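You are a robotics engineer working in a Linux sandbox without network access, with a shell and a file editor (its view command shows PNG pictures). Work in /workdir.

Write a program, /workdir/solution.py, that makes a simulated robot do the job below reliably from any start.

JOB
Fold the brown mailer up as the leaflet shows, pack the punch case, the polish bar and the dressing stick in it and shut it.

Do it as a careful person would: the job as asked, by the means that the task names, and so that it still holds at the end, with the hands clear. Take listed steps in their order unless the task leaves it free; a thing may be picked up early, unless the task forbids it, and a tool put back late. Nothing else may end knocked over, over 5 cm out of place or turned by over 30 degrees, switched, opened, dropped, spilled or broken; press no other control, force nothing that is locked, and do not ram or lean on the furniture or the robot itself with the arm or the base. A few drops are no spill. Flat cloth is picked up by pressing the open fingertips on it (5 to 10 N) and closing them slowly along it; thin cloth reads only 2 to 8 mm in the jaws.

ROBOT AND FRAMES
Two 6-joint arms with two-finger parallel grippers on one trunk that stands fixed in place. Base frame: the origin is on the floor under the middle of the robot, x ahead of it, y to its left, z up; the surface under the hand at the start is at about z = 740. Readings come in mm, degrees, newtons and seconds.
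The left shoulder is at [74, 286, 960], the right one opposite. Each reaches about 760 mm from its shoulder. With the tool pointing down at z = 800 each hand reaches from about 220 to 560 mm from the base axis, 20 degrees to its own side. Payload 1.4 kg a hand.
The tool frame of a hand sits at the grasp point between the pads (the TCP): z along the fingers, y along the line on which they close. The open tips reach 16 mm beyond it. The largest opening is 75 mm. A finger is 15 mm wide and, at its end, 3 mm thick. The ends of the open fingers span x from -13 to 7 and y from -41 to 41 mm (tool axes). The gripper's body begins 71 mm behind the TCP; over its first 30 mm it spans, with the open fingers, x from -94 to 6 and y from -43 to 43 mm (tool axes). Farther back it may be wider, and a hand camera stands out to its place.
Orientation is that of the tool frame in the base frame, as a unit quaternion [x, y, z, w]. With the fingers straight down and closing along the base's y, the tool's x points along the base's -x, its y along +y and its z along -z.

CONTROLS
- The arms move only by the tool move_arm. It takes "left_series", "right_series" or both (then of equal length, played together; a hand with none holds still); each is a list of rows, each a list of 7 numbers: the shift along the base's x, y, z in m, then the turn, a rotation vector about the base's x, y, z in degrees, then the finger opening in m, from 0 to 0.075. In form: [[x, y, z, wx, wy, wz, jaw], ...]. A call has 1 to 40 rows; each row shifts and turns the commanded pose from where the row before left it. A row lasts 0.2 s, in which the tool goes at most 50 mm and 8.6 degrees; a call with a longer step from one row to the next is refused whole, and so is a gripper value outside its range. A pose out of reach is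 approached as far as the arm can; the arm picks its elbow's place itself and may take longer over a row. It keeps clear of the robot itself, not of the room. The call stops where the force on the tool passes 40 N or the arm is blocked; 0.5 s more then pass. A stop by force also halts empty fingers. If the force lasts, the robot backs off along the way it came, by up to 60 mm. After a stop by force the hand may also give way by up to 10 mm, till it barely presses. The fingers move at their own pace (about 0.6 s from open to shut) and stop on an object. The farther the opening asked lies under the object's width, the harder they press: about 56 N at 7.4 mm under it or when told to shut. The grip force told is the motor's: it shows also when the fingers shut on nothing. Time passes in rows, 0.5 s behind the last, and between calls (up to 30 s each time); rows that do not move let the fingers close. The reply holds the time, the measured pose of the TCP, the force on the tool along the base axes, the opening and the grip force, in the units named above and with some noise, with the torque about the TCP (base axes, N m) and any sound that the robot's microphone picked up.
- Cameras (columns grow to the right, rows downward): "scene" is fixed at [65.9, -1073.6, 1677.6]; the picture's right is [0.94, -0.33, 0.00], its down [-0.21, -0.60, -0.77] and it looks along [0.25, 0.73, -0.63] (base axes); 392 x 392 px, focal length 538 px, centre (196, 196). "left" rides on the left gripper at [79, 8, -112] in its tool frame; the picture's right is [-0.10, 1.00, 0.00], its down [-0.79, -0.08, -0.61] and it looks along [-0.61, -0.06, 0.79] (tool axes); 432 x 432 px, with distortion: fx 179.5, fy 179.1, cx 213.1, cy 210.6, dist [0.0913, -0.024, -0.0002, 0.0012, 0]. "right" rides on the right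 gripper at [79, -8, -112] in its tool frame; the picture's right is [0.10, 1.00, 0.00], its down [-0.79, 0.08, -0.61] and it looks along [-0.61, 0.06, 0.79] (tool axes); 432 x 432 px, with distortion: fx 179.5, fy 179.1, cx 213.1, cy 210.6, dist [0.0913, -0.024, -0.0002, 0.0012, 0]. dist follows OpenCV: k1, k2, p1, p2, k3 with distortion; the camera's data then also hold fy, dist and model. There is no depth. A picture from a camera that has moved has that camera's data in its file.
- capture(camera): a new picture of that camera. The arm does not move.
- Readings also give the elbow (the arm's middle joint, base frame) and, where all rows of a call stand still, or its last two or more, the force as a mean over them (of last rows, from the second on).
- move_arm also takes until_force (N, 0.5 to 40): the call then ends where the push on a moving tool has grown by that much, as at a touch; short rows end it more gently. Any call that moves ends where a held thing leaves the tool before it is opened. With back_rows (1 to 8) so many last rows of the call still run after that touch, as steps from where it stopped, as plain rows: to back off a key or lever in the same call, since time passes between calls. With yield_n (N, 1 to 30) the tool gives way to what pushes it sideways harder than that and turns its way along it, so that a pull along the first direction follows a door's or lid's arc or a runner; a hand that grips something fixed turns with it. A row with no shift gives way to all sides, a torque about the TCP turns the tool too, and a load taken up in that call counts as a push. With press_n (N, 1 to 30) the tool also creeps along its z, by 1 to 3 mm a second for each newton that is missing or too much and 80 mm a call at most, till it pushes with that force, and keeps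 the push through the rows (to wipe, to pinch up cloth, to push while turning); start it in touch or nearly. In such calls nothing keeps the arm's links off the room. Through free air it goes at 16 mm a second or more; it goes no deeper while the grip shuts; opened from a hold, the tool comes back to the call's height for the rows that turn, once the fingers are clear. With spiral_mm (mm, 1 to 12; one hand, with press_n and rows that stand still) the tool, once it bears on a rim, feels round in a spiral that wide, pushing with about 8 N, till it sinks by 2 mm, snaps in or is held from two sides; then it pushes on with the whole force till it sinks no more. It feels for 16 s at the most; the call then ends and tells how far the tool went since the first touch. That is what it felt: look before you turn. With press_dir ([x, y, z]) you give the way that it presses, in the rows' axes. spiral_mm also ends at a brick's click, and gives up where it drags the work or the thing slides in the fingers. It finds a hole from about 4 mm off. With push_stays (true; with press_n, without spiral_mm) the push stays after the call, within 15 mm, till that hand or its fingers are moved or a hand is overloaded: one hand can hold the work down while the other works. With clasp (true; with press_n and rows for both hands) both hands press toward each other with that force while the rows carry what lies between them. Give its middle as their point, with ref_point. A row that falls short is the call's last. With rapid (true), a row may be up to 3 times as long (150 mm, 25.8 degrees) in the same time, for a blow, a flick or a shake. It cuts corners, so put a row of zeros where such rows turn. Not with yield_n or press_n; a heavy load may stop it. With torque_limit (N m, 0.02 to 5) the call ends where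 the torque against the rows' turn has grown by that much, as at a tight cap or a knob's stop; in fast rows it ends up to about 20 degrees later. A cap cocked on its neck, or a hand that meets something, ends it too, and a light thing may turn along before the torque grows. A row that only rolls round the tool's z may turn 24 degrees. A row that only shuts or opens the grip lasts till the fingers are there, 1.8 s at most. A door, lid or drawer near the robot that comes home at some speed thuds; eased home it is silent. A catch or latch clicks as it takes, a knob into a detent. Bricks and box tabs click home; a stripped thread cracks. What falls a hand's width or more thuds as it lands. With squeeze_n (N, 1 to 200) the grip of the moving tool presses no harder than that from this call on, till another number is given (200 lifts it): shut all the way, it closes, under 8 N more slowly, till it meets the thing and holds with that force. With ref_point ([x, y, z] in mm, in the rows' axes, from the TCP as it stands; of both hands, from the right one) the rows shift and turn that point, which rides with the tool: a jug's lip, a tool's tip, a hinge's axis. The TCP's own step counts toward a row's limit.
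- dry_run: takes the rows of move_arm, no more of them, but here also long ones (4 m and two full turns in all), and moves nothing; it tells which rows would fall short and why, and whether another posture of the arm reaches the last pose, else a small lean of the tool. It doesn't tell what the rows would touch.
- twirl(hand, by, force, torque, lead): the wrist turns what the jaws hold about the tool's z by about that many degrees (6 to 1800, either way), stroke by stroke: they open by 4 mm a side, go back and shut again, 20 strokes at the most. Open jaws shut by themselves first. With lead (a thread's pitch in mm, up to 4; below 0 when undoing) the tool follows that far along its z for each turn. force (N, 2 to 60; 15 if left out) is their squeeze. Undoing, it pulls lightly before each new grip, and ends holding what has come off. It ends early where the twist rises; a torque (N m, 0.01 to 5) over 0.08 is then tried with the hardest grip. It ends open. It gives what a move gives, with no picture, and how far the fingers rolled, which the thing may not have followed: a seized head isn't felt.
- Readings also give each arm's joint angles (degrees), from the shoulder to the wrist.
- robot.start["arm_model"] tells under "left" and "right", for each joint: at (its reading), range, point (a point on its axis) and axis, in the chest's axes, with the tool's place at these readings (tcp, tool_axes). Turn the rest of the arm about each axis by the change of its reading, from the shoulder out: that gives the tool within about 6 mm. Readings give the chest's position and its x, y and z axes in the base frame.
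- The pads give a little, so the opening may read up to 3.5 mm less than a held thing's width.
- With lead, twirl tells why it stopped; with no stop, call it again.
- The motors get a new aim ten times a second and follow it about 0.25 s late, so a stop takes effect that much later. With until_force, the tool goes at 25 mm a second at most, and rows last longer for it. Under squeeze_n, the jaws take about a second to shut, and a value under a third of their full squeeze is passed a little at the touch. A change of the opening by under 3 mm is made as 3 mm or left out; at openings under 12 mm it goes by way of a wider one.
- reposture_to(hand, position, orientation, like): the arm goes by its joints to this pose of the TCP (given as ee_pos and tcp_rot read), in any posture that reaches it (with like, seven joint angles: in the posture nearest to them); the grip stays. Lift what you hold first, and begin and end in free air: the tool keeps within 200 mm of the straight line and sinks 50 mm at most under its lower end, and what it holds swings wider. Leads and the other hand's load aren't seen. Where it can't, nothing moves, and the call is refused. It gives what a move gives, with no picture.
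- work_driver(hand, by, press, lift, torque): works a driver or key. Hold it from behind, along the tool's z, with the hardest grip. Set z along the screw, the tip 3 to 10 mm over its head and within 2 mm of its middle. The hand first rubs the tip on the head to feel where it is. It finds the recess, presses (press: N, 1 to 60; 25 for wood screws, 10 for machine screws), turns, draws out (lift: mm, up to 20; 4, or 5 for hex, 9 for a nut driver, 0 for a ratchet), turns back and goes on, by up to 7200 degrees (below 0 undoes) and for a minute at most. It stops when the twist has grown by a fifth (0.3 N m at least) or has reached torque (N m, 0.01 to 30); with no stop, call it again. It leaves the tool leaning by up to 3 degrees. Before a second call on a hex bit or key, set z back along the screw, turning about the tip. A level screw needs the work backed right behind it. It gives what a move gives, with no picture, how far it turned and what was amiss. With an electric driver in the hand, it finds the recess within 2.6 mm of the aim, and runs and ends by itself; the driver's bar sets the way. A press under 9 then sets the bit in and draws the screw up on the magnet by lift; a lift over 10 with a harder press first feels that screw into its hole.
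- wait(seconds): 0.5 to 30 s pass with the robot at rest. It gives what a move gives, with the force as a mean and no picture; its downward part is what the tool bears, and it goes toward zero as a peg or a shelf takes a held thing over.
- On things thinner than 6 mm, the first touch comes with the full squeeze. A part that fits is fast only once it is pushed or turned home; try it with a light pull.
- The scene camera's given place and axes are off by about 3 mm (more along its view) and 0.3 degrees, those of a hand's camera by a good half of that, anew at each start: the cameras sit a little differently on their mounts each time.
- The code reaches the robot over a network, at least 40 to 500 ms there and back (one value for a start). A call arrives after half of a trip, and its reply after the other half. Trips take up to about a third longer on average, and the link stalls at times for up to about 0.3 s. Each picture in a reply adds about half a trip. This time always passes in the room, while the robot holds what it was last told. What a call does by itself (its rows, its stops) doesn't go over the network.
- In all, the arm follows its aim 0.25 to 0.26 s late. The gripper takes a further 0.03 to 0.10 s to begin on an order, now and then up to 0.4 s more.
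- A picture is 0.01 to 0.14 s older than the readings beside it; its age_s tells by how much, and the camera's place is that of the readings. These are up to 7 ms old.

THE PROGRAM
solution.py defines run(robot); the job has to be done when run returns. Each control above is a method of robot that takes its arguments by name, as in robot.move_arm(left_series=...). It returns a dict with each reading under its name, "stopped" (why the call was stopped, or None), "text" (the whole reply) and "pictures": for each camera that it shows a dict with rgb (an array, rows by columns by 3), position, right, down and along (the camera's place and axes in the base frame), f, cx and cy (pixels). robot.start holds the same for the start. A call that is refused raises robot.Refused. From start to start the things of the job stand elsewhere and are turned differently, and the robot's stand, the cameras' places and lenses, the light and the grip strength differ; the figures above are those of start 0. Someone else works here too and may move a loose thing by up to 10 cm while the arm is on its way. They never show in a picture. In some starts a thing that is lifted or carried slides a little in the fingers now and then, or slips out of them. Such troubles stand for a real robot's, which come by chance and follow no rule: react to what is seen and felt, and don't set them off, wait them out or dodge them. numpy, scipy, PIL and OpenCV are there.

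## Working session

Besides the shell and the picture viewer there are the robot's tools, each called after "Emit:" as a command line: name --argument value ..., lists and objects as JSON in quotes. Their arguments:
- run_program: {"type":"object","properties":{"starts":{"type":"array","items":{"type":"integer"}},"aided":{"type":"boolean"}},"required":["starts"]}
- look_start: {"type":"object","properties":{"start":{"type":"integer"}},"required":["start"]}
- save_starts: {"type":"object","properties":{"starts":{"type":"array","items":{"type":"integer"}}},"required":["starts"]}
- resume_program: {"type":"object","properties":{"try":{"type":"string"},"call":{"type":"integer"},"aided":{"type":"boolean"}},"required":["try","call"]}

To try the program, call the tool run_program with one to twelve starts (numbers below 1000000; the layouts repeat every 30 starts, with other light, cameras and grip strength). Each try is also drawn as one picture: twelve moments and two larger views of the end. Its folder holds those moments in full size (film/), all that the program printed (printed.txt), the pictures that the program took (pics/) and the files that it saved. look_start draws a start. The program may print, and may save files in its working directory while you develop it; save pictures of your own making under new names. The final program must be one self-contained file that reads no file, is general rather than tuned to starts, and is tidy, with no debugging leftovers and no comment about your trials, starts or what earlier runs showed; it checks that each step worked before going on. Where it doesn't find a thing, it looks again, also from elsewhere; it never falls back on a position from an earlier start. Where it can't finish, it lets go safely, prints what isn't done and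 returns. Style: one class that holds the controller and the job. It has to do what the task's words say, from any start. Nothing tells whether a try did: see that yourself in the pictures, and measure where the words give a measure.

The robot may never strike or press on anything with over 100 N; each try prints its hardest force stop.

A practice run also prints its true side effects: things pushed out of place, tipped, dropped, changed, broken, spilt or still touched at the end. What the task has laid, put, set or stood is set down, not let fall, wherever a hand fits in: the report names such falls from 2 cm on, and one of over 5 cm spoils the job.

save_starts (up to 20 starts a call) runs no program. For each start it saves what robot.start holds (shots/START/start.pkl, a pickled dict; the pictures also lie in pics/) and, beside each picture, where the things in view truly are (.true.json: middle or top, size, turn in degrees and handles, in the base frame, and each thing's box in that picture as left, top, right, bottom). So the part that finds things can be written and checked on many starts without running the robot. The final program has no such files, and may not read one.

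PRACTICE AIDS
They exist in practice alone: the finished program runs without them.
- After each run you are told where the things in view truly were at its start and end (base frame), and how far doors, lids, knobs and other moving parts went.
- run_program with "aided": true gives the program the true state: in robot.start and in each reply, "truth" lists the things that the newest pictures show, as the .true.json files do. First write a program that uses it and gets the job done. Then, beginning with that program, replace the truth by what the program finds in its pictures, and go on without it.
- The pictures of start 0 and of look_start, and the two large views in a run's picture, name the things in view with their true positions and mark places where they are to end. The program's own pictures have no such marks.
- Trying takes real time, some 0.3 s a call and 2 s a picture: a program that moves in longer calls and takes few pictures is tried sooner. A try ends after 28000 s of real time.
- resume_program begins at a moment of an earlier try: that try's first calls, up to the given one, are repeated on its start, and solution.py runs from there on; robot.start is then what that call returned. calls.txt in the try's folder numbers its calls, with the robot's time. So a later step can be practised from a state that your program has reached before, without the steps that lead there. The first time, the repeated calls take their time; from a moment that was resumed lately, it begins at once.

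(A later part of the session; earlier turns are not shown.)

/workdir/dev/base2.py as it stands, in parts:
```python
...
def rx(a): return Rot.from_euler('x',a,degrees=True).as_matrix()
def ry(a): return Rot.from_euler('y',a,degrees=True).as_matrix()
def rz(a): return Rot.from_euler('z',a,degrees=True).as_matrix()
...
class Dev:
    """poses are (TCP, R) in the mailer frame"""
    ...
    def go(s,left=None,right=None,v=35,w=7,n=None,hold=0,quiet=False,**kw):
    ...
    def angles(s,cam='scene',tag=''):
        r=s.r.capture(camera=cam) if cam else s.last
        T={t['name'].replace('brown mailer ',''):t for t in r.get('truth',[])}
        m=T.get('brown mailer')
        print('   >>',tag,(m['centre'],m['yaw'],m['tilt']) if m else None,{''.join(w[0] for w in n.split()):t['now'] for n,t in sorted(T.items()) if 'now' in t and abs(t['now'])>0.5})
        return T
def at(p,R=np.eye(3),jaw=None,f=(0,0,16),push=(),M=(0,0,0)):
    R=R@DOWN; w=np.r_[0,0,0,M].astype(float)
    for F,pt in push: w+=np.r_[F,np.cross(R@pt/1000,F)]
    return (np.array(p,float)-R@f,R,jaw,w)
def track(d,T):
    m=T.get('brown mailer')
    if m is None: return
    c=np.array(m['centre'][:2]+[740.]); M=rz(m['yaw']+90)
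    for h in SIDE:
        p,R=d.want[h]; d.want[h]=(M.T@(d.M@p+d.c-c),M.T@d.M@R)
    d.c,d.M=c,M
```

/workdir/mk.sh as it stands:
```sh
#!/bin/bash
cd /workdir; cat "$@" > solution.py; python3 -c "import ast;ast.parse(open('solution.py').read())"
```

```bash
cd /workdir
cat > dev/e10.py <<'EOF'
def run(robot):
    d=Dev(robot); track(d,d.angles('right')); y=-30
    d.go(left=at([20,60,60],rx(-35),0),right=at([-110,y,100],rx(25)@rz(60),0),quiet=True)
    d.go(left=at([30,60,2],rx(-35),0,(7,0,16),[([0,0,-12],(7,0,16))]),v=15)
    R=rx(25)@rz(60)
    G=lambda a,r,F=0:at(np.array([-59,y,1.5])+ry(a-90)@[-2,0,r],R,0,(7,0,16),[(ry(a-90)@[F,0,0],(7,0,16))])
    d.go(right=G(60,50),v=15)
    for a in (100,130,150,165,178):
        d.go(right=[G(b,50,min(6,(b-70)/14)) for b in np.linspace(a-20,a,4)]); d.angles('right',a)
    d.go(right=G(178,50,12),hold=3); d.angles('right')
    d.go(right=[G(b,55,max(0,(b-90)/20)) for b in np.linspace(170,70,10)]);d.go(right=G(70,120)); d.angles('right'); d.angles()
EOF
./mk.sh dev/base2.py dev/ops.py dev/e10.py
```

```text
(no output)
```

Emit:
resume_program --try "024_start27" --call 82 --aided true

```text
start 27: the program ran to its end; ended at 171 s after 20 calls; force stops 0; side effects: parcel is still touched; picture: runs/025_start27/film.png
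truly, at the start (base frame, mm): brown mailer middle [372.0, 45.0, 741.0], turned -89.0 degrees; punch case middle [620.0, 321.0, 748.0], turned 93.0 degrees; brown mailer inside top [376.0, 45.0, 743.0], turned -89.0 degrees; polish bar middle [560.0, -230.0, 748.0], turned 149.0 degrees; dressing stick middle [361.0, -315.0, 748.0], turned -6.0 degrees; brown mailer right inner wall middle [376.0, -169.0, 741.0], turned to 0.0 degrees (shut 90.0, open 0.0); brown mailer right wall top middle [375.0, -130.0, 741.0], turned to 0.0 degrees (shut 90.0, open 0.0); brown mailer right outer wall middle [375.0, -90.0, 741.0], turned to -0.0 degrees (shut 90.0, open 0.0); brown mailer left front ear middle [276.0, 165.0, 741.0], turned to -0.0 degrees (shut 90.0, open 0.0); brown mailer left outer wall middle [370.0, 180.0, 741.0], turned to -0.0 degrees (shut 90.0, open 0.0); brown mailer right back ear middle [469.0, -75.0, 741.0], turned to 0.0 degrees (shut 90.0, open 0.0); brown mailer front wall middle [277.0, 43.0, 741.0], turned to -0.0 degrees (shut 90.0, open 0.0); brown mailer right front ear middle [280.0, -78.0, 741.0], turned to -0.0 degrees (shut 90.0, open 0.0); brown mailer left wall top middle [370.0, 220.0, 741.0], turned to 0.0 degrees (shut 90.0, open 0.0); brown mailer left inner wall middle [369.0, 259.0, 741.0], turned to 0.0 degrees (shut 90.0, open 0.0); brown mailer left back ear middle [465.0, 168.0, 741.0], turned to 0.0 degrees (shut 90.0, open 0.0)
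truly, at the end (base frame, mm): brown mailer middle [439.0, 41.0, 741.0], turned -92.0 degrees; punch case middle [620.0, 321.0, 748.0], turned 93.0 degrees; brown mailer inside top [443.0, 41.0, 743.0], turned -92.0 degrees; polish bar middle [560.0, -230.0, 748.0], turned 149.0 degrees; dressing stick middle [361.0, -315.0, 748.0], turned -6.0 degrees; brown mailer left outer wall middle [443.0, 176.0, 741.0], turned to 0.0 degrees (shut 90.0, open 0.0); brown mailer left back ear middle [537.0, 160.0, 742.0], turned to 1.3 degrees (shut 90.0, open 0.0); brown mailer left wall top middle [445.0, 216.0, 742.0], turned to 0.9 degrees (shut 90.0, open 0.0); brown mailer left front ear middle [369.0, 161.0, 777.0], turned to -34.6 degrees (shut 90.0, open 0.0); brown mailer front wall middle [380.0, 43.0, 778.0], turned to 90.6 degrees (shut 90.0, open 0.0); brown mailer back wall middle [534.0, 38.0, 741.0], turned to 0.0 degrees (shut 90.0, open 0.0); brown mailer right front ear middle [361.0, -73.0, 777.0], turned to -34.6 degrees (shut 90.0, open 0.0); brown mailer left inner wall middle [446.0, 255.0, 742.0], turned to 0.2 degrees (shut 90.0, open 0.0); brown mailer left lid wing middle [632.0, 149.0, 742.0], turned to 1.3 degrees (shut 90.0, open 0.0); brown mailer lid middle [628.0, 35.0, 742.0], turned to 0.2 degrees (shut 90.0, open 0.0); brown mailer right outer wall middle [434.0, -94.0, 742.0], turned to 0.1 degrees (shut 90.0, open 0.0)
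truly, parts that move: brown mailer right inner wall turns from 90 (shut) to 0 (open) degrees: 0 at the start, -0.2 to 0 on the way, -0.2 at the end; brown mailer right wall top turns from 90 (shut) to 0 (open) degrees: 0 at the start, -0.1 to 2.1 on the way, 0.4 at the end; brown mailer right outer wall turns from 90 (shut) to 0 (open) degrees: -0 at the start, -0 to 3 on the way, 0.1 at the end; brown mailer left front ear turns from 90 (shut) to 0 (open) degrees: -0 at the start, -62.5 to 2.3 on the way, -34.6 at the end; brown mailer left outer wall turns from 90 (shut) to 0 (open) degrees: -0 at the start, -0.6 to 2.6 on the way, 0 at the end; brown mailer right back ear turns from 90 (shut) to 0 (open) degrees: 0 at the start, 0 to 2.8 on the way, 1.2 at the end; brown mailer front wall turns from 90 (shut) to 0 (open) degrees: -0 at the start, -0 to 157.6 on the way, 90.6 at the end; brown mailer right front ear turns from 90 (shut) to 0 (open) degrees: -0 at the start, -62.5 to 0.1 on the way, -34.6 at the end
```

```bash
cd /workdir && grep -v settled $(ls -d runs/* | tail -1)/log.txt | cut -c1-250; python3 mont.py 025 '*' s=0.8 k=5 r=83,999
```

```text
   >>  ([438.0, 42.0, 741.0], -92.0, 0) {'fw': 72.2, 'lfe': 1.0, 'lwt': 0.9, 'rbe': 1.2, 'rfe': -1.3}
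t149.8 l tip[22.2 73.5  1.8] err[-14.2  12.9   0.2] [ 2.8  2.2 -0.3] F[-8.3, 2.7, 15.1] jaw 0.0 
t151.6 r tip[-85.6 -24.8  61.6] err[-3.3 -0.5 15.2] [0.8 0.4 0.1] F[-7.8, -6.4, 3.7] jaw 0.0 
t153.4 r tip[-42.9 -25.1  60.3] err[ 5.5 -0.6  6.6] [ 0.3 -1.6 -0. ] F[3.4, 4.1, 0.5] jaw 0.0 
   >> 100 ([438.0, 42.0, 741.0], -92.0, 0) {'fw': 108.3, 'lbe': 1.3, 'lfe': 1.0, 'llw': 1.3, 'lwt': 0.9, 'rfe': -1.3}
t155.6 r tip[-17.1 -26.   45.2] err[ 7.1 -1.4  1.6] [-0.1 -2.4 -0.1] F[-5.8, -2.3, 1.5] jaw 0.0 
   >> 130 ([439.0, 42.0, 741.0], -92.0, 0) {'fw': 133.9, 'lbe': 1.3, 'lwt': 0.9, 'rbe': 1.2, 'rfe': -1.3}
t157.9 r tip[-12.1 -26.   38.3] err[ 1.  -1.6  7.4] [ 0.4 -0.6  0.1] F[-10.5, -4.3, 7.4] jaw 0.0 
   >> 150 ([439.0, 41.0, 741.0], -92.0, 0) {'fw': 140.5, 'lbe': 1.3, 'lfe': -11.2, 'lwt': 0.9, 'rbe': 1.2, 'rfe': -11.2}
t160.1 r tip[-11.5 -25.8  34.6] err[-3.6 -1.5 15.6] [0.6 0.5 0.2] F[-1.6, -0.4, 9.9] jaw 0.0 
   >> 165 ([439.0, 41.0, 741.0], -92.0, 0) {'fw': 143.5, 'lbe': 1.3, 'lfe': -18.6, 'lwt': 0.9, 'rbe': 1.2, 'rfe': -18.6}
t162.3 r tip[-10.3 -25.6  31.1] err[-4.5 -1.2 23.2] [0.7 0.8 0. ] F[0.8, -1.7, 13.9] jaw 0.0 
   >> 178 ([439.0, 41.0, 741.0], -92.0, 0) {'fw': 147.4, 'lbe': 1.3, 'lfe': -27.9, 'lwt': 0.9, 'rbe': 1.2, 'rfe': -27.9}
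t164.7 r tip[ -7.5 -26.1  25.1] err[-1.8 -1.7 17.3] [ 0.4  0.5 -0. ] F[-1.3, 0.2, 15.5] jaw 0.0 
   >>  ([439.0, 41.0, 741.0], -92.0, 0) {'fw': 157.6, 'lbe': 1.3, 'lfe': -62.5, 'lwt': 0.9, 'rbe': 1.2, 'rfe': -62.5}
t168.4 r tip[-75.  -27.4  57.4] err[ 1.1 -2.9  2.4] [-0.1 -0.3 -0.2] F[3.8, 2.3, -0.8] jaw 0.0 
t169.6 r tip[-97.3 -25.9 118.6] err[ 1.1 -1.4  2.5] [ 0.1 -0.2 -0.1] F[-1.5, -2.9, -1.4] jaw 0.0 
   >>  ([439.0, 41.0, 741.0], -92.0, 0) {'fw': 90.6, 'lbe': 1.3, 'lfe': -34.6, 'llw': 1.3, 'lwt': 0.9, 'rfe': -34.6}
   >>  ([439.0, 41.0, 741.0], -92.0, 0) {'fw': 90.6, 'lbe': 1.3, 'lfe': -34.6, 'llw': 1.3, 'lwt': 0.9, 'rfe': -34.6}
runs/025_start27 (692, 1730, 3)
```

```bash
cd /workdir
cat > dev/e10.py <<'EOF'
def run(robot):
    d=Dev(robot); track(d,d.angles('right')); y=-30
    d.go(left=at([20,60,60],rx(-35),0),right=at([-110,y,100],rx(25)@rz(60),0),quiet=True)
    d.go(left=[at([30,60,1],rx(-35),0,(7,0,16)),at([30,60,1],rx(-35),0,(7,0,16),[([0,0,-12],(7,0,16))])],v=15)
    R=rx(25)@rz(60)
    G=lambda a,r,F=0:at(np.array([-59,y,1.5])+ry(a-90)@[-2,0,r],R,0,(7,0,16),[(ry(a-90)@[F,0,0],(7,0,16))])
    d.go(right=G(50,55),v=15)
    for a,t in ((125,1),(125,10),(125,30),(125,120),(125,1),(125,300)):
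        d.go(right=[G(b,55,np.clip((b-80)/14,0,6)) for b in np.linspace(70,a,9)],quiet=True); d.angles('right',a)
        for k in range(int(np.ceil(t/30))): robot.wait(seconds=min(t,30))
        d.angles('right',t)
        d.go(right=[G(b,55,np.clip((b-80)/14,0,6)) for b in np.linspace(a,55,9)],quiet=True); d.angles('right','free')
    for k in range(4): robot.wait(seconds=30); d.angles('right','free')
EOF
./mk.sh dev/base2.py dev/ops.py dev/e10.py
```

```text
(no output)
```

Emit:
resume_program --try "024_start27" --call 82 --aided true

```text
start 27: the program ran to its end; ended at 797 s after 60 calls; force stops 0; side effects: parcel is still touched; picture: runs/026_start27/film.png
truly, at the start (base frame, mm): brown mailer middle [372.0, 45.0, 741.0], turned -89.0 degrees; punch case middle [620.0, 321.0, 748.0], turned 93.0 degrees; brown mailer inside top [376.0, 45.0, 743.0], turned -89.0 degrees; polish bar middle [560.0, -230.0, 748.0], turned 149.0 degrees; dressing stick middle [361.0, -315.0, 748.0], turned -6.0 degrees; brown mailer right inner wall middle [376.0, -169.0, 741.0], turned to 0.0 degrees (shut 90.0, open 0.0); brown mailer right wall top middle [375.0, -130.0, 741.0], turned to 0.0 degrees (shut 90.0, open 0.0); brown mailer right outer wall middle [375.0, -90.0, 741.0], turned to -0.0 degrees (shut 90.0, open 0.0); brown mailer left front ear middle [276.0, 165.0, 741.0], turned to -0.0 degrees (shut 90.0, open 0.0); brown mailer left outer wall middle [370.0, 180.0, 741.0], turned to -0.0 degrees (shut 90.0, open 0.0); brown mailer right back ear middle [469.0, -75.0, 741.0], turned to 0.0 degrees (shut 90.0, open 0.0); brown mailer front wall middle [277.0, 43.0, 741.0], turned to -0.0 degrees (shut 90.0, open 0.0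); brown mailer right front ear middle [280.0, -78.0, 741.0], turned to -0.0 degrees (shut 90.0, open 0.0); brown mailer left wall top middle [370.0, 220.0, 741.0], turned to 0.0 degrees (shut 90.0, open 0.0); brown mailer left inner wall middle [369.0, 259.0, 741.0], turned to 0.0 degrees (shut 90.0, open 0.0); brown mailer left back ear middle [465.0, 168.0, 741.0], turned to 0.0 degrees (shut 90.0, open 0.0)
truly, at the end (base frame, mm): brown mailer middle [440.0, 41.0, 741.0], turned -91.0 degrees; punch case middle [620.0, 321.0, 748.0], turned 93.0 degrees; brown mailer inside top [444.0, 40.0, 743.0], turned -91.0 degrees; polish bar middle [560.0, -230.0, 748.0], turned 149.0 degrees; dressing stick middle [361.0, -315.0, 748.0], turned -6.0 degrees; brown mailer front wall middle [371.0, 42.0, 776.0], turned to 74.8 degrees (shut 90.0, open 0.0); brown mailer left outer wall middle [443.0, 176.0, 741.0], turned to 0.0 degrees (shut 90.0, open 0.0); brown mailer left back ear middle [536.0, 160.0, 742.0], turned to 0.6 degrees (shut 90.0, open 0.0); brown mailer back wall middle [535.0, 38.0, 741.0], turned to 0.0 degrees (shut 90.0, open 0.0); brown mailer right front ear middle [368.0, -79.0, 775.0], turned to -0.7 degrees (shut 90.0, open 0.0); brown mailer left wall top middle [443.0, 215.0, 742.0], turned to 0.4 degrees (shut 90.0, open 0.0); brown mailer left front ear middle [374.0, 163.0, 775.0], turned to 0.3 degrees (shut 90.0, open 0.0); brown mailer left inner wall middle [444.0, 255.0, 742.0], turned to 0.0 degrees (shut 90.0, open 0.0); brown mailer right outer wall middle [437.0, -94.0, 742.0], turned to -0.0 degrees (shut 90.0, open 0.0); brown mailer left lid wing middle [631.0, 151.0, 742.0], turned to 0.6 degrees (shut 90.0, open 0.0); brown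 mailer lid middle [629.0, 36.0, 742.0], turned to 0.0 degrees (shut 90.0, open 0.0)
truly, parts that move: brown mailer right inner wall turns from 90 (shut) to 0 (open) degrees: 0 at the start, -0.2 to 0 on the way, -0.2 at the end; brown mailer right wall top turns from 90 (shut) to 0 (open) degrees: 0 at the start, 0 to 0.5 on the way, 0.5 at the end; brown mailer right outer wall turns from 90 (shut) to 0 (open) degrees: -0 at the start, -0 to 0.1 on the way, -0 at the end; brown mailer left front ear turns from 90 (shut) to 0 (open) degrees: -0 at the start, -0 to 1 on the way, 0.3 at the end; brown mailer left outer wall turns from 90 (shut) to 0 (open) degrees: -0 at the start, -0 to 0.1 on the way, 0 at the end; brown mailer right back ear turns from 90 (shut) to 0 (open) degrees: 0 at the start, 0 to 1.2 on the way, 0.7 at the end; brown mailer front wall turns from 90 (shut) to 0 (open) degrees: -0 at the start, -0 to 129.5 on the way, 74.8 at the end; brown mailer right front ear turns from 90 (shut) to 0 (open) degrees: -0 at the start, -1.3 to -0 on the way, -0.7 at the end
```

```bash
cd /workdir && grep -v settled $(ls -d runs/* | tail -1)/log.txt | cut -c1-250 | sed -e "s/, 'l[a-z][a-z]': [01]\.[0-9]//g" -e "s/, 'r[a-z][a-z]': -*[01]\.[0-9]//g"
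```

```text
   >>  ([438.0, 42.0, 741.0], -92.0, 0) {'fw': 72.2}
t150.3 l tip[33.9 65.2  1.7] err[-3.   5.   0.9] [ 0.7  0.5 -0.1] F[-5.9, 0.1, 12.9] jaw 0.0 
t152.0 r tip[-91.4 -25.9  53.5] err[ 0.9 -1.5  8.6] [ 0.2 -0.2 -0.1] F[-0.1, 1.1, 1.7] jaw 0.0 
   >> 125 ([439.0, 42.0, 741.0], -92.0, 0) {'fw': 127.9}
   >> 1 ([439.0, 42.0, 741.0], -92.0, 0) {'fw': 127.9}
   >> free ([439.0, 42.0, 741.0], -92.0, 0) {'fw': 76.7}
   >> 125 ([439.0, 42.0, 741.0], -92.0, 0) {'fw': 129.0}
   >> 10 ([439.0, 42.0, 741.0], -92.0, 0) {'fw': 129.2}
   >> free ([439.0, 42.0, 741.0], -92.0, 0) {'fw': 77.0}
   >> 125 ([439.0, 42.0, 741.0], -92.0, 0) {'fw': 126.4}
   >> 30 ([439.0, 41.0, 741.0], -92.0, 0) {'fw': 126.8}
   >> free ([439.0, 41.0, 741.0], -92.0, 0) {'fw': 77.8}
   >> 125 ([439.0, 41.0, 741.0], -92.0, 0) {'fw': 128.3}
   >> 120 ([439.0, 41.0, 741.0], -92.0, 0) {'fw': 129.5}
   >> free ([439.0, 41.0, 741.0], -92.0, 0) {'fw': 76.5}
   >> 125 ([439.0, 41.0, 741.0], -92.0, 0) {'fw': 127.5}
   >> 1 ([439.0, 41.0, 741.0], -92.0, 0) {'fw': 127.5}
   >> free ([439.0, 41.0, 741.0], -92.0, 0) {'fw': 75.8}
   >> 125 ([439.0, 41.0, 741.0], -92.0, 0) {'fw': 126.7}
   >> 300 ([440.0, 41.0, 741.0], -91.0, 0) {'fw': 128.0}
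   >> free ([440.0, 41.0, 741.0], -91.0, 0) {'fw': 76.4}
   >> free ([440.0, 41.0, 741.0], -91.0, 0) {'fw': 75.5}
   >> free ([440.0, 41.0, 741.0], -91.0, 0) {'fw': 75.1}
   >> free ([440.0, 41.0, 741.0], -91.0, 0) {'fw': 74.8}
   >> free ([440.0, 41.0, 741.0], -91.0, 0) {'fw': 74.8}
```

```bash
cd /workdir && cat dev/base2.py && cat dev/ops.py
```

```text
import numpy as np, json, cv2, pickle, builtins
from scipy.spatial.transform import Rotation as Rot
np.set_printoptions(precision=1,suppress=True,linewidth=200)
_LOG=None
def print(*a):
    global _LOG
    _LOG=_LOG or open('log.txt','w'); builtins.print(*a,file=_LOG,flush=True)
DOWN=np.diag([-1.,1.,-1.])
SIDE={'left':1,'right':-1}
def rx(a): return Rot.from_euler('x',a,degrees=True).as_matrix()
def ry(a): return Rot.from_euler('y',a,degrees=True).as_matrix()
def rz(a): return Rot.from_euler('z',a,degrees=True).as_matrix()
def rv(v): return Rot.from_rotvec(v,degrees=True).as_matrix()
def vr(R): return Rot.from_matrix(R).as_rotvec(degrees=True)
LO=np.array([-148,-88,2,-88,2,-118.]); HI=np.array([173,118,175,88,178,118.])
def ik(h,p,R):
    s=SIDE[h]
    W=np.asarray(p,float)-44*R[:,0]-166.3*R[:,2]-[60,300*s,960]
    psi=np.degrees(np.arctan2(W[1],W[0]))
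    phi,al,ga=Rot.from_matrix(rz(-psi)@R@DOWN).as_euler('YXZ',degrees=True)
    r=np.hypot(W[0],W[1])-20+74*np.sin(np.radians(phi)); z=W[2]+74*np.cos(np.radians(phi))
    d=np.hypot(r,z); L1,L2=264,252.24
    c=(d*d-L1*L1-L2*L2)/(2*L1*L2)
    if c>1: return None
    e=np.arccos(c)
    q2=np.degrees(np.arctan2(r,z)-np.arctan2(L2*np.sin(e),L1+L2*c))
    q3=np.degrees(e)+13.76
    return np.array([-s*psi,q2,q3,phi+180-q2-q3,90+s*al,s*ga])
def chain(h,q):
    s=SIDE[h]; A=rz(-s*q[0]); o=np.array([60,300*s,960.]); sh=o+A@[20,0,0]; y=A[:,1]
    el=sh+A@ry(q[1])@[0,0,264]; w1=el+A@ry(q[1]+q[2]-13.76)@[0,0,252.24]
    B=A@ry(q[1]+q[2]+q[3]-180); W=w1+B@[0,0,-74]; C=B@rx(s*(q[4]-90)); R=C@rz(s*q[5])@DOWN
    return np.array([o,sh,el,w1,W,W]),np.array([[0,0,-s],y,y,y,s*B[:,0],s*C[:,2]]),W+44*R[:,0]+166.3*R[:,2],R
def fk(h,q): return chain(h,q)[2:]
def margin(h,p,R):
    q=ik(h,p,R)
    if q is None: return -99
    return min((q-LO).min(),(HI-q).min(),q[2]-20)
CAL27={'left':[0.12,0.45,-0.06,-1.42,-0.36,-1.41,-6.51,1.85,1.66,0.16,-0.35,-0.01],'right':[0.16,0.67,0.3,0.52,1.2,0.41,1.46,0.77,-1.01,-0.04,-0.65,0.01]}
BAND=np.array([.17,.42,.42,.3,.32,.32])
KP=np.array([80,80,80,10,10,10.])
class Dev:
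    """poses are (TCP, R) in the mailer frame"""
    def __init__(s,robot,cal=CAL27,c=(372.1,45),yaw=0.7):
        s.r=robot; s.last=robot.start; s.cal={h:np.array(cal[h]) for h in SIDE}
        s.c=np.array([*c,740.]); s.M=rz(yaw); s.qc={};s.want={};s.trim={};s.z={};s.w={}
        for h in SIDE: s.reset(h)
        s.jaw={h:s.last[h+'_gripper_width'] for h in SIDE}
    def reset(s,h): s.qc[h]=s.q(h); s.want[h]=s.pose(h); s.trim[h]=np.zeros(6); s.z[h]=np.zeros(6); s.w[h]=np.zeros(6)
    def q(s,h): return ik(h,s.last[h+'_ee_pos'],Rot.from_quat(s.last[h+'_tcp_rot']).as_matrix())
    def pose(s,h):
        e=s.cal[h]; p,R=fk(h,s.q(h)+e[:6]); o=np.array([60,300*SIDE[h],960.]); B=rv(e[9:12])
        return s.M.T@(o+B@(p-o)+e[6:9]-s.c),s.M.T@B@R
    def joints(s,h,p,R):
        e=s.cal[h]; o=np.array([60,300*SIDE[h],960.]); B=rv(e[9:12])
        q=ik(h,o+B.T@(s.c+s.M@p-e[6:9]-o),B.T@s.M@R)
        if q is None: raise RuntimeError(f'out of reach {h} {p}')
        return q-e[:6]
    def steps(s,h,path,v,w,n=None):
        p0,R0=s.want[h]; out=[]; j=s.jaw[h]; w0=s.w[h]
        for wp in path:
            p,R=wp[:2]; p=p0 if p is None else np.array(p,float); R=R0 if R is None else R; j0=j
            if len(wp)>2 and wp[2] is not None: j=wp[2]
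            d=p-p0; r=vr(R@R0.T)
            w1=wp[3] if len(wp)>3 else w0
            k=n or int(max(1,np.ceil(np.linalg.norm(d)/v+np.linalg.norm(r)/w*0),np.ceil(np.linalg.norm(r)/w+np.linalg.norm((w1-w0)[:3])/5)))
            out+=[(p0+d*t/k,rv(r*t/k)@R0,j,w0+(w1-w0)*t/k) for t in range(1,k+1)]
            p0,R0,w0=p,R,w1
        return out
    def rows(s,h,steps):
        out=[]; q0=s.joints(h,*s.want[h]); p0,R0=fk(h,s.qc[h])
        for p,R,j,w in steps:
            q=s.joints(h,p,R); s.z[h]=np.clip(s.z[h]+(q-q0)/0.1,-1,1); q0=q
            pts,ax,tcp,_=chain(h,q); tau=np.cross(ax,(tcp-pts)/1000)@s.M@w[:3]+ax@s.M@w[3:]
            s.qc[h]=q+BAND*s.z[h]+s.trim[h]+np.degrees(tau/KP); p1,R1=fk(h,s.qc[h])
            out.append([*((p1-p0)/1000),*vr(R1@R0.T),min(j,75)/1000]); p0,R0=p1,R1
        s.want[h]=(p,R); s.jaw[h]=j; s.w[h]=w
        return out
    def go(s,left=None,right=None,v=35,w=7,n=None,hold=0,quiet=False,**kw):
        st={h:s.steps(h,pa if isinstance(pa,list) else [pa],v,w,n) for h,pa in (('left',left),('right',right)) if pa is not None}
        N=max(map(len,st.values()))+hold
        for h in st: st[h]+=[st[h][-1]]*(N-len(st[h]))
        for i in range(0,N,40):
            s.last=s.r.move_arm(**{h+'_series':s.rows(h,st[h][i:i+40]) for h in st},**kw)
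            extra=[l for l in s.last['text'].split('\n') if not l.startswith(('stops so far','left_','right_','chest','time','left joints','right joints'))]
            if s.last['stopped'] or any('out of reach' in l for l in extra):
                for h in st: s.reset(h)
                break
        if not quiet:
            for h in st: s.show(h)
        if extra or s.last['stopped']: print('   !!',[e[:130] for e in extra])
        return s.last
    def settle(s,*hs,tol=0.8,quiet=True):
        for it in range(4):
            bad=[h for h in hs if np.linalg.norm(s.pose(h)[0]-s.want[h][0])>tol]
            if not bad: break
            for h in bad:
                e=s.joints(h,*s.want[h])-s.q(h); z=np.where(abs(e)>0.06,np.sign(e),s.z[h])
                s.trim[h]+=np.where(z==s.z[h],e,0); s.z[h]=z
            s.go(**{h:(None,None) for h in bad},hold=1,quiet=quiet)
        if quiet:
            for h in hs: s.show(h,f'settled {it}')
    def show(s,h,tag=''):
        p,R=s.pose(h); c,C=s.want[h]
        print(f"t{s.last['time']} {h[0]} tip{p+16*R[:,2]} err{p-c} {vr(R@C.T)} F{s.last[h+'_force']} jaw {s.last[h+'_gripper_width']} {tag}")
    def snap(s,cam): return s.r.capture(camera=cam)
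    def angles(s,cam='scene',tag=''):
        r=s.r.capture(camera=cam) if cam else s.last
        T={t['name'].replace('brown mailer ',''):t for t in r.get('truth',[])}
        m=T.get('brown mailer')
        print('   >>',tag,(m['centre'],m['yaw'],m['tilt']) if m else None,{''.join(w[0] for w in n.split()):t['now'] for n,t in sorted(T.items()) if 'now' in t and abs(t['now'])>0.5})
        return T
def at(p,R=np.eye(3),jaw=None,f=(0,0,16),push=(),M=(0,0,0)):
    R=R@DOWN; w=np.r_[0,0,0,M].astype(float)
    for F,pt in push: w+=np.r_[F,np.cross(R@pt/1000,F)]
    return (np.array(p,float)-R@f,R,jaw,w)
def track(d,T):
    m=T.get('brown mailer')
    if m is None: return
    c=np.array(m['centre'][:2]+[740.]); M=rz(m['yaw']+90)
    for h in SIDE:
        p,R=d.want[h]; d.want[h]=(M.T@(d.M@p+d.c-c),M.T@d.M@R)
    d.c,d.M=c,M
def drag(d,h,x,y,yaw,spot=(0,0)):
    s=SIDE[h]
    for it in range(3):
        Mn=d.M.T@rz(yaw); cn=d.M.T@(np.array([x,y,740.])-d.c)
        if np.linalg.norm(cn)<4 and abs(vr(Mn)[2])<1.5: break
        R=rz(-s*30); p=np.array([*spot,0.]); f=(0,0,16)
        d.go(**{h:at(p+[0,0,30],R,75,f)},quiet=True); d.go(**{h:at(p+[0,0,2],R,75,f)},v=10,quiet=True)
        e=cn/(np.linalg.norm(cn)+1); push=[(np.array([0,0,-8])+e*4.5,f)]
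        d.go(**{h:[at(p+[0,0,2],R,75,f,[([0,0,-8],f)]),at(p+[0,0,2],R,75,f,push),at(cn+Mn@p+[0,0,2],Mn@R,75,f,push,(0,0,0.2*np.tanh(vr(Mn)[2]/2)))]},v=10,w=3)
        d.go(**{h:[at(cn+Mn@p+[0,0,2],Mn@R,75,f),at(cn+Mn@p+[0,0,30],Mn@R,75,f)]},v=10,w=3,quiet=True)
        track(d,d.angles(h,'drag'))
def pinch(d,h,H,az,L,top,tilt=0,roll=90,g=4,look=(),flat=True):
    """hinge point H; the panel points along rz(az)@(-x)"""
    A=rz(az); sy=-np.sign(roll); jaw=min(75,L-g+6.5); fx=7 if tilt*roll>0 else -9 if tilt*roll<0 else -1
    F=(fx,sy*jaw/2,16); B=rx(tilt)@rz(roll); H=np.array([*H,0.])+A@[-g,0,0]
    P=lambda z,a,j=None,far=0,near=0:at(H+[0,0,z],A@ry(a)@B,j,F,[([0,0,-far],(fx,sy*(jaw/2+1),16)),([0,0,-near],(fx,-sy*(jaw/2+1),16))])
    go=lambda p,**k:d.go(**{h:p},**k)
    go(P(50,-3,jaw),quiet=True); go(P(8,-3),v=15,quiet=True); d.settle(h)
    go([P(0,-3),P(0,-3,far=16,near=1)],v=4,hold=1,quiet=True)
    go((None,None,max(0,jaw-25)),hold=2,squeeze_n=9)
    go([P(0,b,far=16) for b in np.linspace(-3,0.5,12 if flat else 3)]+[P(0,b,far=16,near=-1) for b in (2,4,7)]); a0=7
    for a in (*look,top):
        go([P(0,b,far=14,near=-2) for b in np.linspace(a0,a,int((a-a0)/5)+2)[1:]]); d.angles(h,a); a0=a
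    go(P(3,top,75),hold=2,quiet=True); track(d,d.angles(h,'free'))
    return P
```

```bash
cd /workdir && ls dev runs && cat dev/e7.py && cat mk.sh && cat shots/27/pics/*scene*.true.json | head -150
```

```text
dev:
base.py
base2.py
cal0.py
cal1.py
cal2.py
cal3.py
cal4.py
e1.py
e10.py
e2.py
e3.py
e4.py
e5.py
e6.py
e7.py
e8.py
e9.py
f1.py
f2.py
lag.py
ops.py
tipfit.py
vis0.py

runs:
003_start0
004_start0
005_start27
006_start27
007_start27
008_start27
009_start27
010_start27
011_start27
012_start27
013_start24
013_start27
014_start27
015_start27
016_start27
017_start27
018_start27
019_start27
020_start27
021_start27
022_start27
023_start27
024_start27
025_start27
026_start27
def run(robot):
    d=Dev(robot); d.go(left=at([-40,300,200]),quiet=True)
    drag(d,'right',410,0,0)
    y=-60
    P=pinch(d,'right',(-59,y),0,72.5,28,0)
    d.go(right=[P(12,b) for b in (15,0)],quiet=True)
    P=pinch(d,'right',(-59,y),0,72.5,45,25,look=(30,),g=1,flat=False)
    d.go(right=[P(12,b) for b in (30,15,0)],quiet=True)
    G=lambda a,r,j=None,off=0,dz=0:at(np.array([-59,y,1.5+dz])+ry(a-90)@[off,0,r],ry(a-90)@rx(np.clip(a-80,0,45))@rz(90),j)
    d.go(right=G(55,42,75,-12),v=10); track(d,d.angles('right'))
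    d.go(right=[G(55,36,j,-12*j/75) for j in (60,45,30,15,0)],n=2,squeeze_n=200); d.angles('right')
    for a,b in ((70,55),(90,60),(105,70),(120,80),(135,90)):
        d.go(right=[G(c,36,dz=-3) for c in (a-12,a-6,a)],quiet=True); d.angles('right',a)
        d.go(right=[G(c,36,dz=0) for c in np.linspace(a,b,5)],quiet=True); d.go(right=G(b,36,60),hold=3,quiet=True); track(d,d.angles('right','free'))
        d.go(right=G(b,36,0),hold=3,quiet=True)
    d.go(right=G(90,36,60),hold=3); d.go(right=G(90,120)); d.angles('right'); d.angles()
#!/bin/bash
cd /workdir; cat "$@" > solution.py; python3 -c "import ast;ast.parse(open('solution.py').read())"
{"time_s": 0.0, "things": [{"name": "brown mailer", "centre": [372.0, 45.0, 741.0], "size": [196.0, 118.0, 3.0], "yaw": -89.0, "tilt": 0, "foot_top_z": [740.0, 743.0], "box": [210, 205, 307, 280]}, {"name": "punch case", "centre": [620.0, 321.0, 748.0], "size": [125.0, 42.0, 17.0], "yaw": 93.0, "tilt": 0, "foot_top_z": [740.0, 757.0], "box": [34, 248, 99, 305]}, {"name": "brown mailer inside", "top": [376.0, 45.0, 743.0], "size": [152.0, 91.0], "yaw": -89.0}, {"name": "polish bar", "centre": [560.0, -230.0, 748.0], "size": [110.0, 36.0, 17.0], "yaw": 149.0, "tilt": 0, "foot_top_z": [740.0, 757.0], "box": [222, 139, 257, 167]}, {"name": "dressing stick", "centre": [361.0, -315.0, 748.0], "size": [100.0, 25.0, 17.0], "yaw": -6.0, "tilt": 0, "foot_top_z": [740.0, 757.0], "box": [306, 148, 349, 169]}, {"name": "brown mailer right inner wall", "centre": [376.0, -169.0, 741.0], "handles": [[377.0, -197.0, 741.0]], "moves": "turns", "axis": [-1.0, -0.02, 0.0], "pivot": [375.0, -133.0, 741.0], "now": 0.0, "shut_open": [90.0, 0.0], "box": [271, 173, 327, 202]}, {"name": "brown mailer right wall top", "centre": [375.0, -130.0, 741.0], "moves":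 "turns", "axis": [-1.0, -0.02, 0.0], "pivot": [375.0, -126.0, 741.0], "now": 0.0, "shut_open": [90.0, 0.0], "box": [269, 187, 318, 203]}, {"name": "brown mailer right outer wall", "centre": [375.0, -90.0, 741.0], "moves": "turns", "axis": [-1.0, -0.02, 0.0], "pivot": [374.0, -53.0, 741.0], "now": -0.0, "shut_open": [90.0, 0.0], "box": [254, 188, 319, 222]}, {"name": "brown mailer left front ear", "centre": [276.0, 165.0, 741.0], "handles": [[280.0, 185.0, 741.0]], "moves": "turns", "axis": [1.0, 0.02, 0.0], "pivot": [275.0, 138.0, 741.0], "now": -0.0, "shut_open": [90.0, 0.0], "box": [260, 279, 308, 311]}, {"name": "brown mailer left outer wall", "centre": [370.0, 180.0, 741.0], "moves": "turns", "axis": [1.0, 0.02, 0.0], "pivot": [371.0, 143.0, 741.0], "now": -0.0, "shut_open": [90.0, 0.0], "box": [190, 258, 269, 308]}, {"name": "brown mailer right back ear", "centre": [469.0, -75.0, 741.0], "handles": [[465.0, -95.0, 741.0]], "moves": "turns", "axis": [-1.0, -0.02, 0.0], "pivot": [470.0, -48.0, 741.0], "now": 0.0, "shut_open": [90.0, 0.0], "box": [225, 186, 262, 205]}, {"name": "brown mailer front wall", "centre": [277.0, 43.0, 741.0], "moves": "turns", "axis": [-0.02, 1.0, 0.0], "pivot": [313.0, 44.0, 741.0], "now": -0.0, "shut_open": [90.0, 0.0], "box": [270, 222, 342, 294]}, {"name": "brown mailer right front ear", "centre": [280.0, -78.0, 741.0], "handles": [[285.0, -98.0, 741.0]], "moves": "turns", "axis": [-1.0, -0.02, 0.0], "pivot": [278.0, -52.0, 741.0], "now": -0.0, "shut_open": [90.0, 0.0], "box": [308, 209, 344, 233]}, {"name": "brown mailer left wall top", "centre": [370.0, 220.0, 741.0], "moves": "turns", "axis": [1.0, 0.02, 0.0], "pivot": [370.0, 216.0, 741.0], "now": 0.0, "shut_open": [90.0, 0.0], "box": [191, 282, 250, 308]}, {"name": "brown mailer left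 inner wall", "centre": [369.0, 259.0, 741.0], "handles": [[368.0, 287.0, 741.0]], "moves": "turns", "axis": [1.0, 0.02, 0.0], "pivot": [369.0, 223.0, 741.0], "now": 0.0, "shut_open": [90.0, 0.0], "box": [170, 284, 249, 338]}, {"name": "brown mailer left back ear", "centre": [465.0, 168.0, 741.0], "handles": [[460.0, 188.0, 741.0]], "moves": "turns", "axis": [1.0, 0.02, 0.0], "pivot": [467.0, 141.0, 741.0], "now": 0.0, "shut_open": [90.0, 0.0], "box": [171, 244, 210, 274]}]}
```

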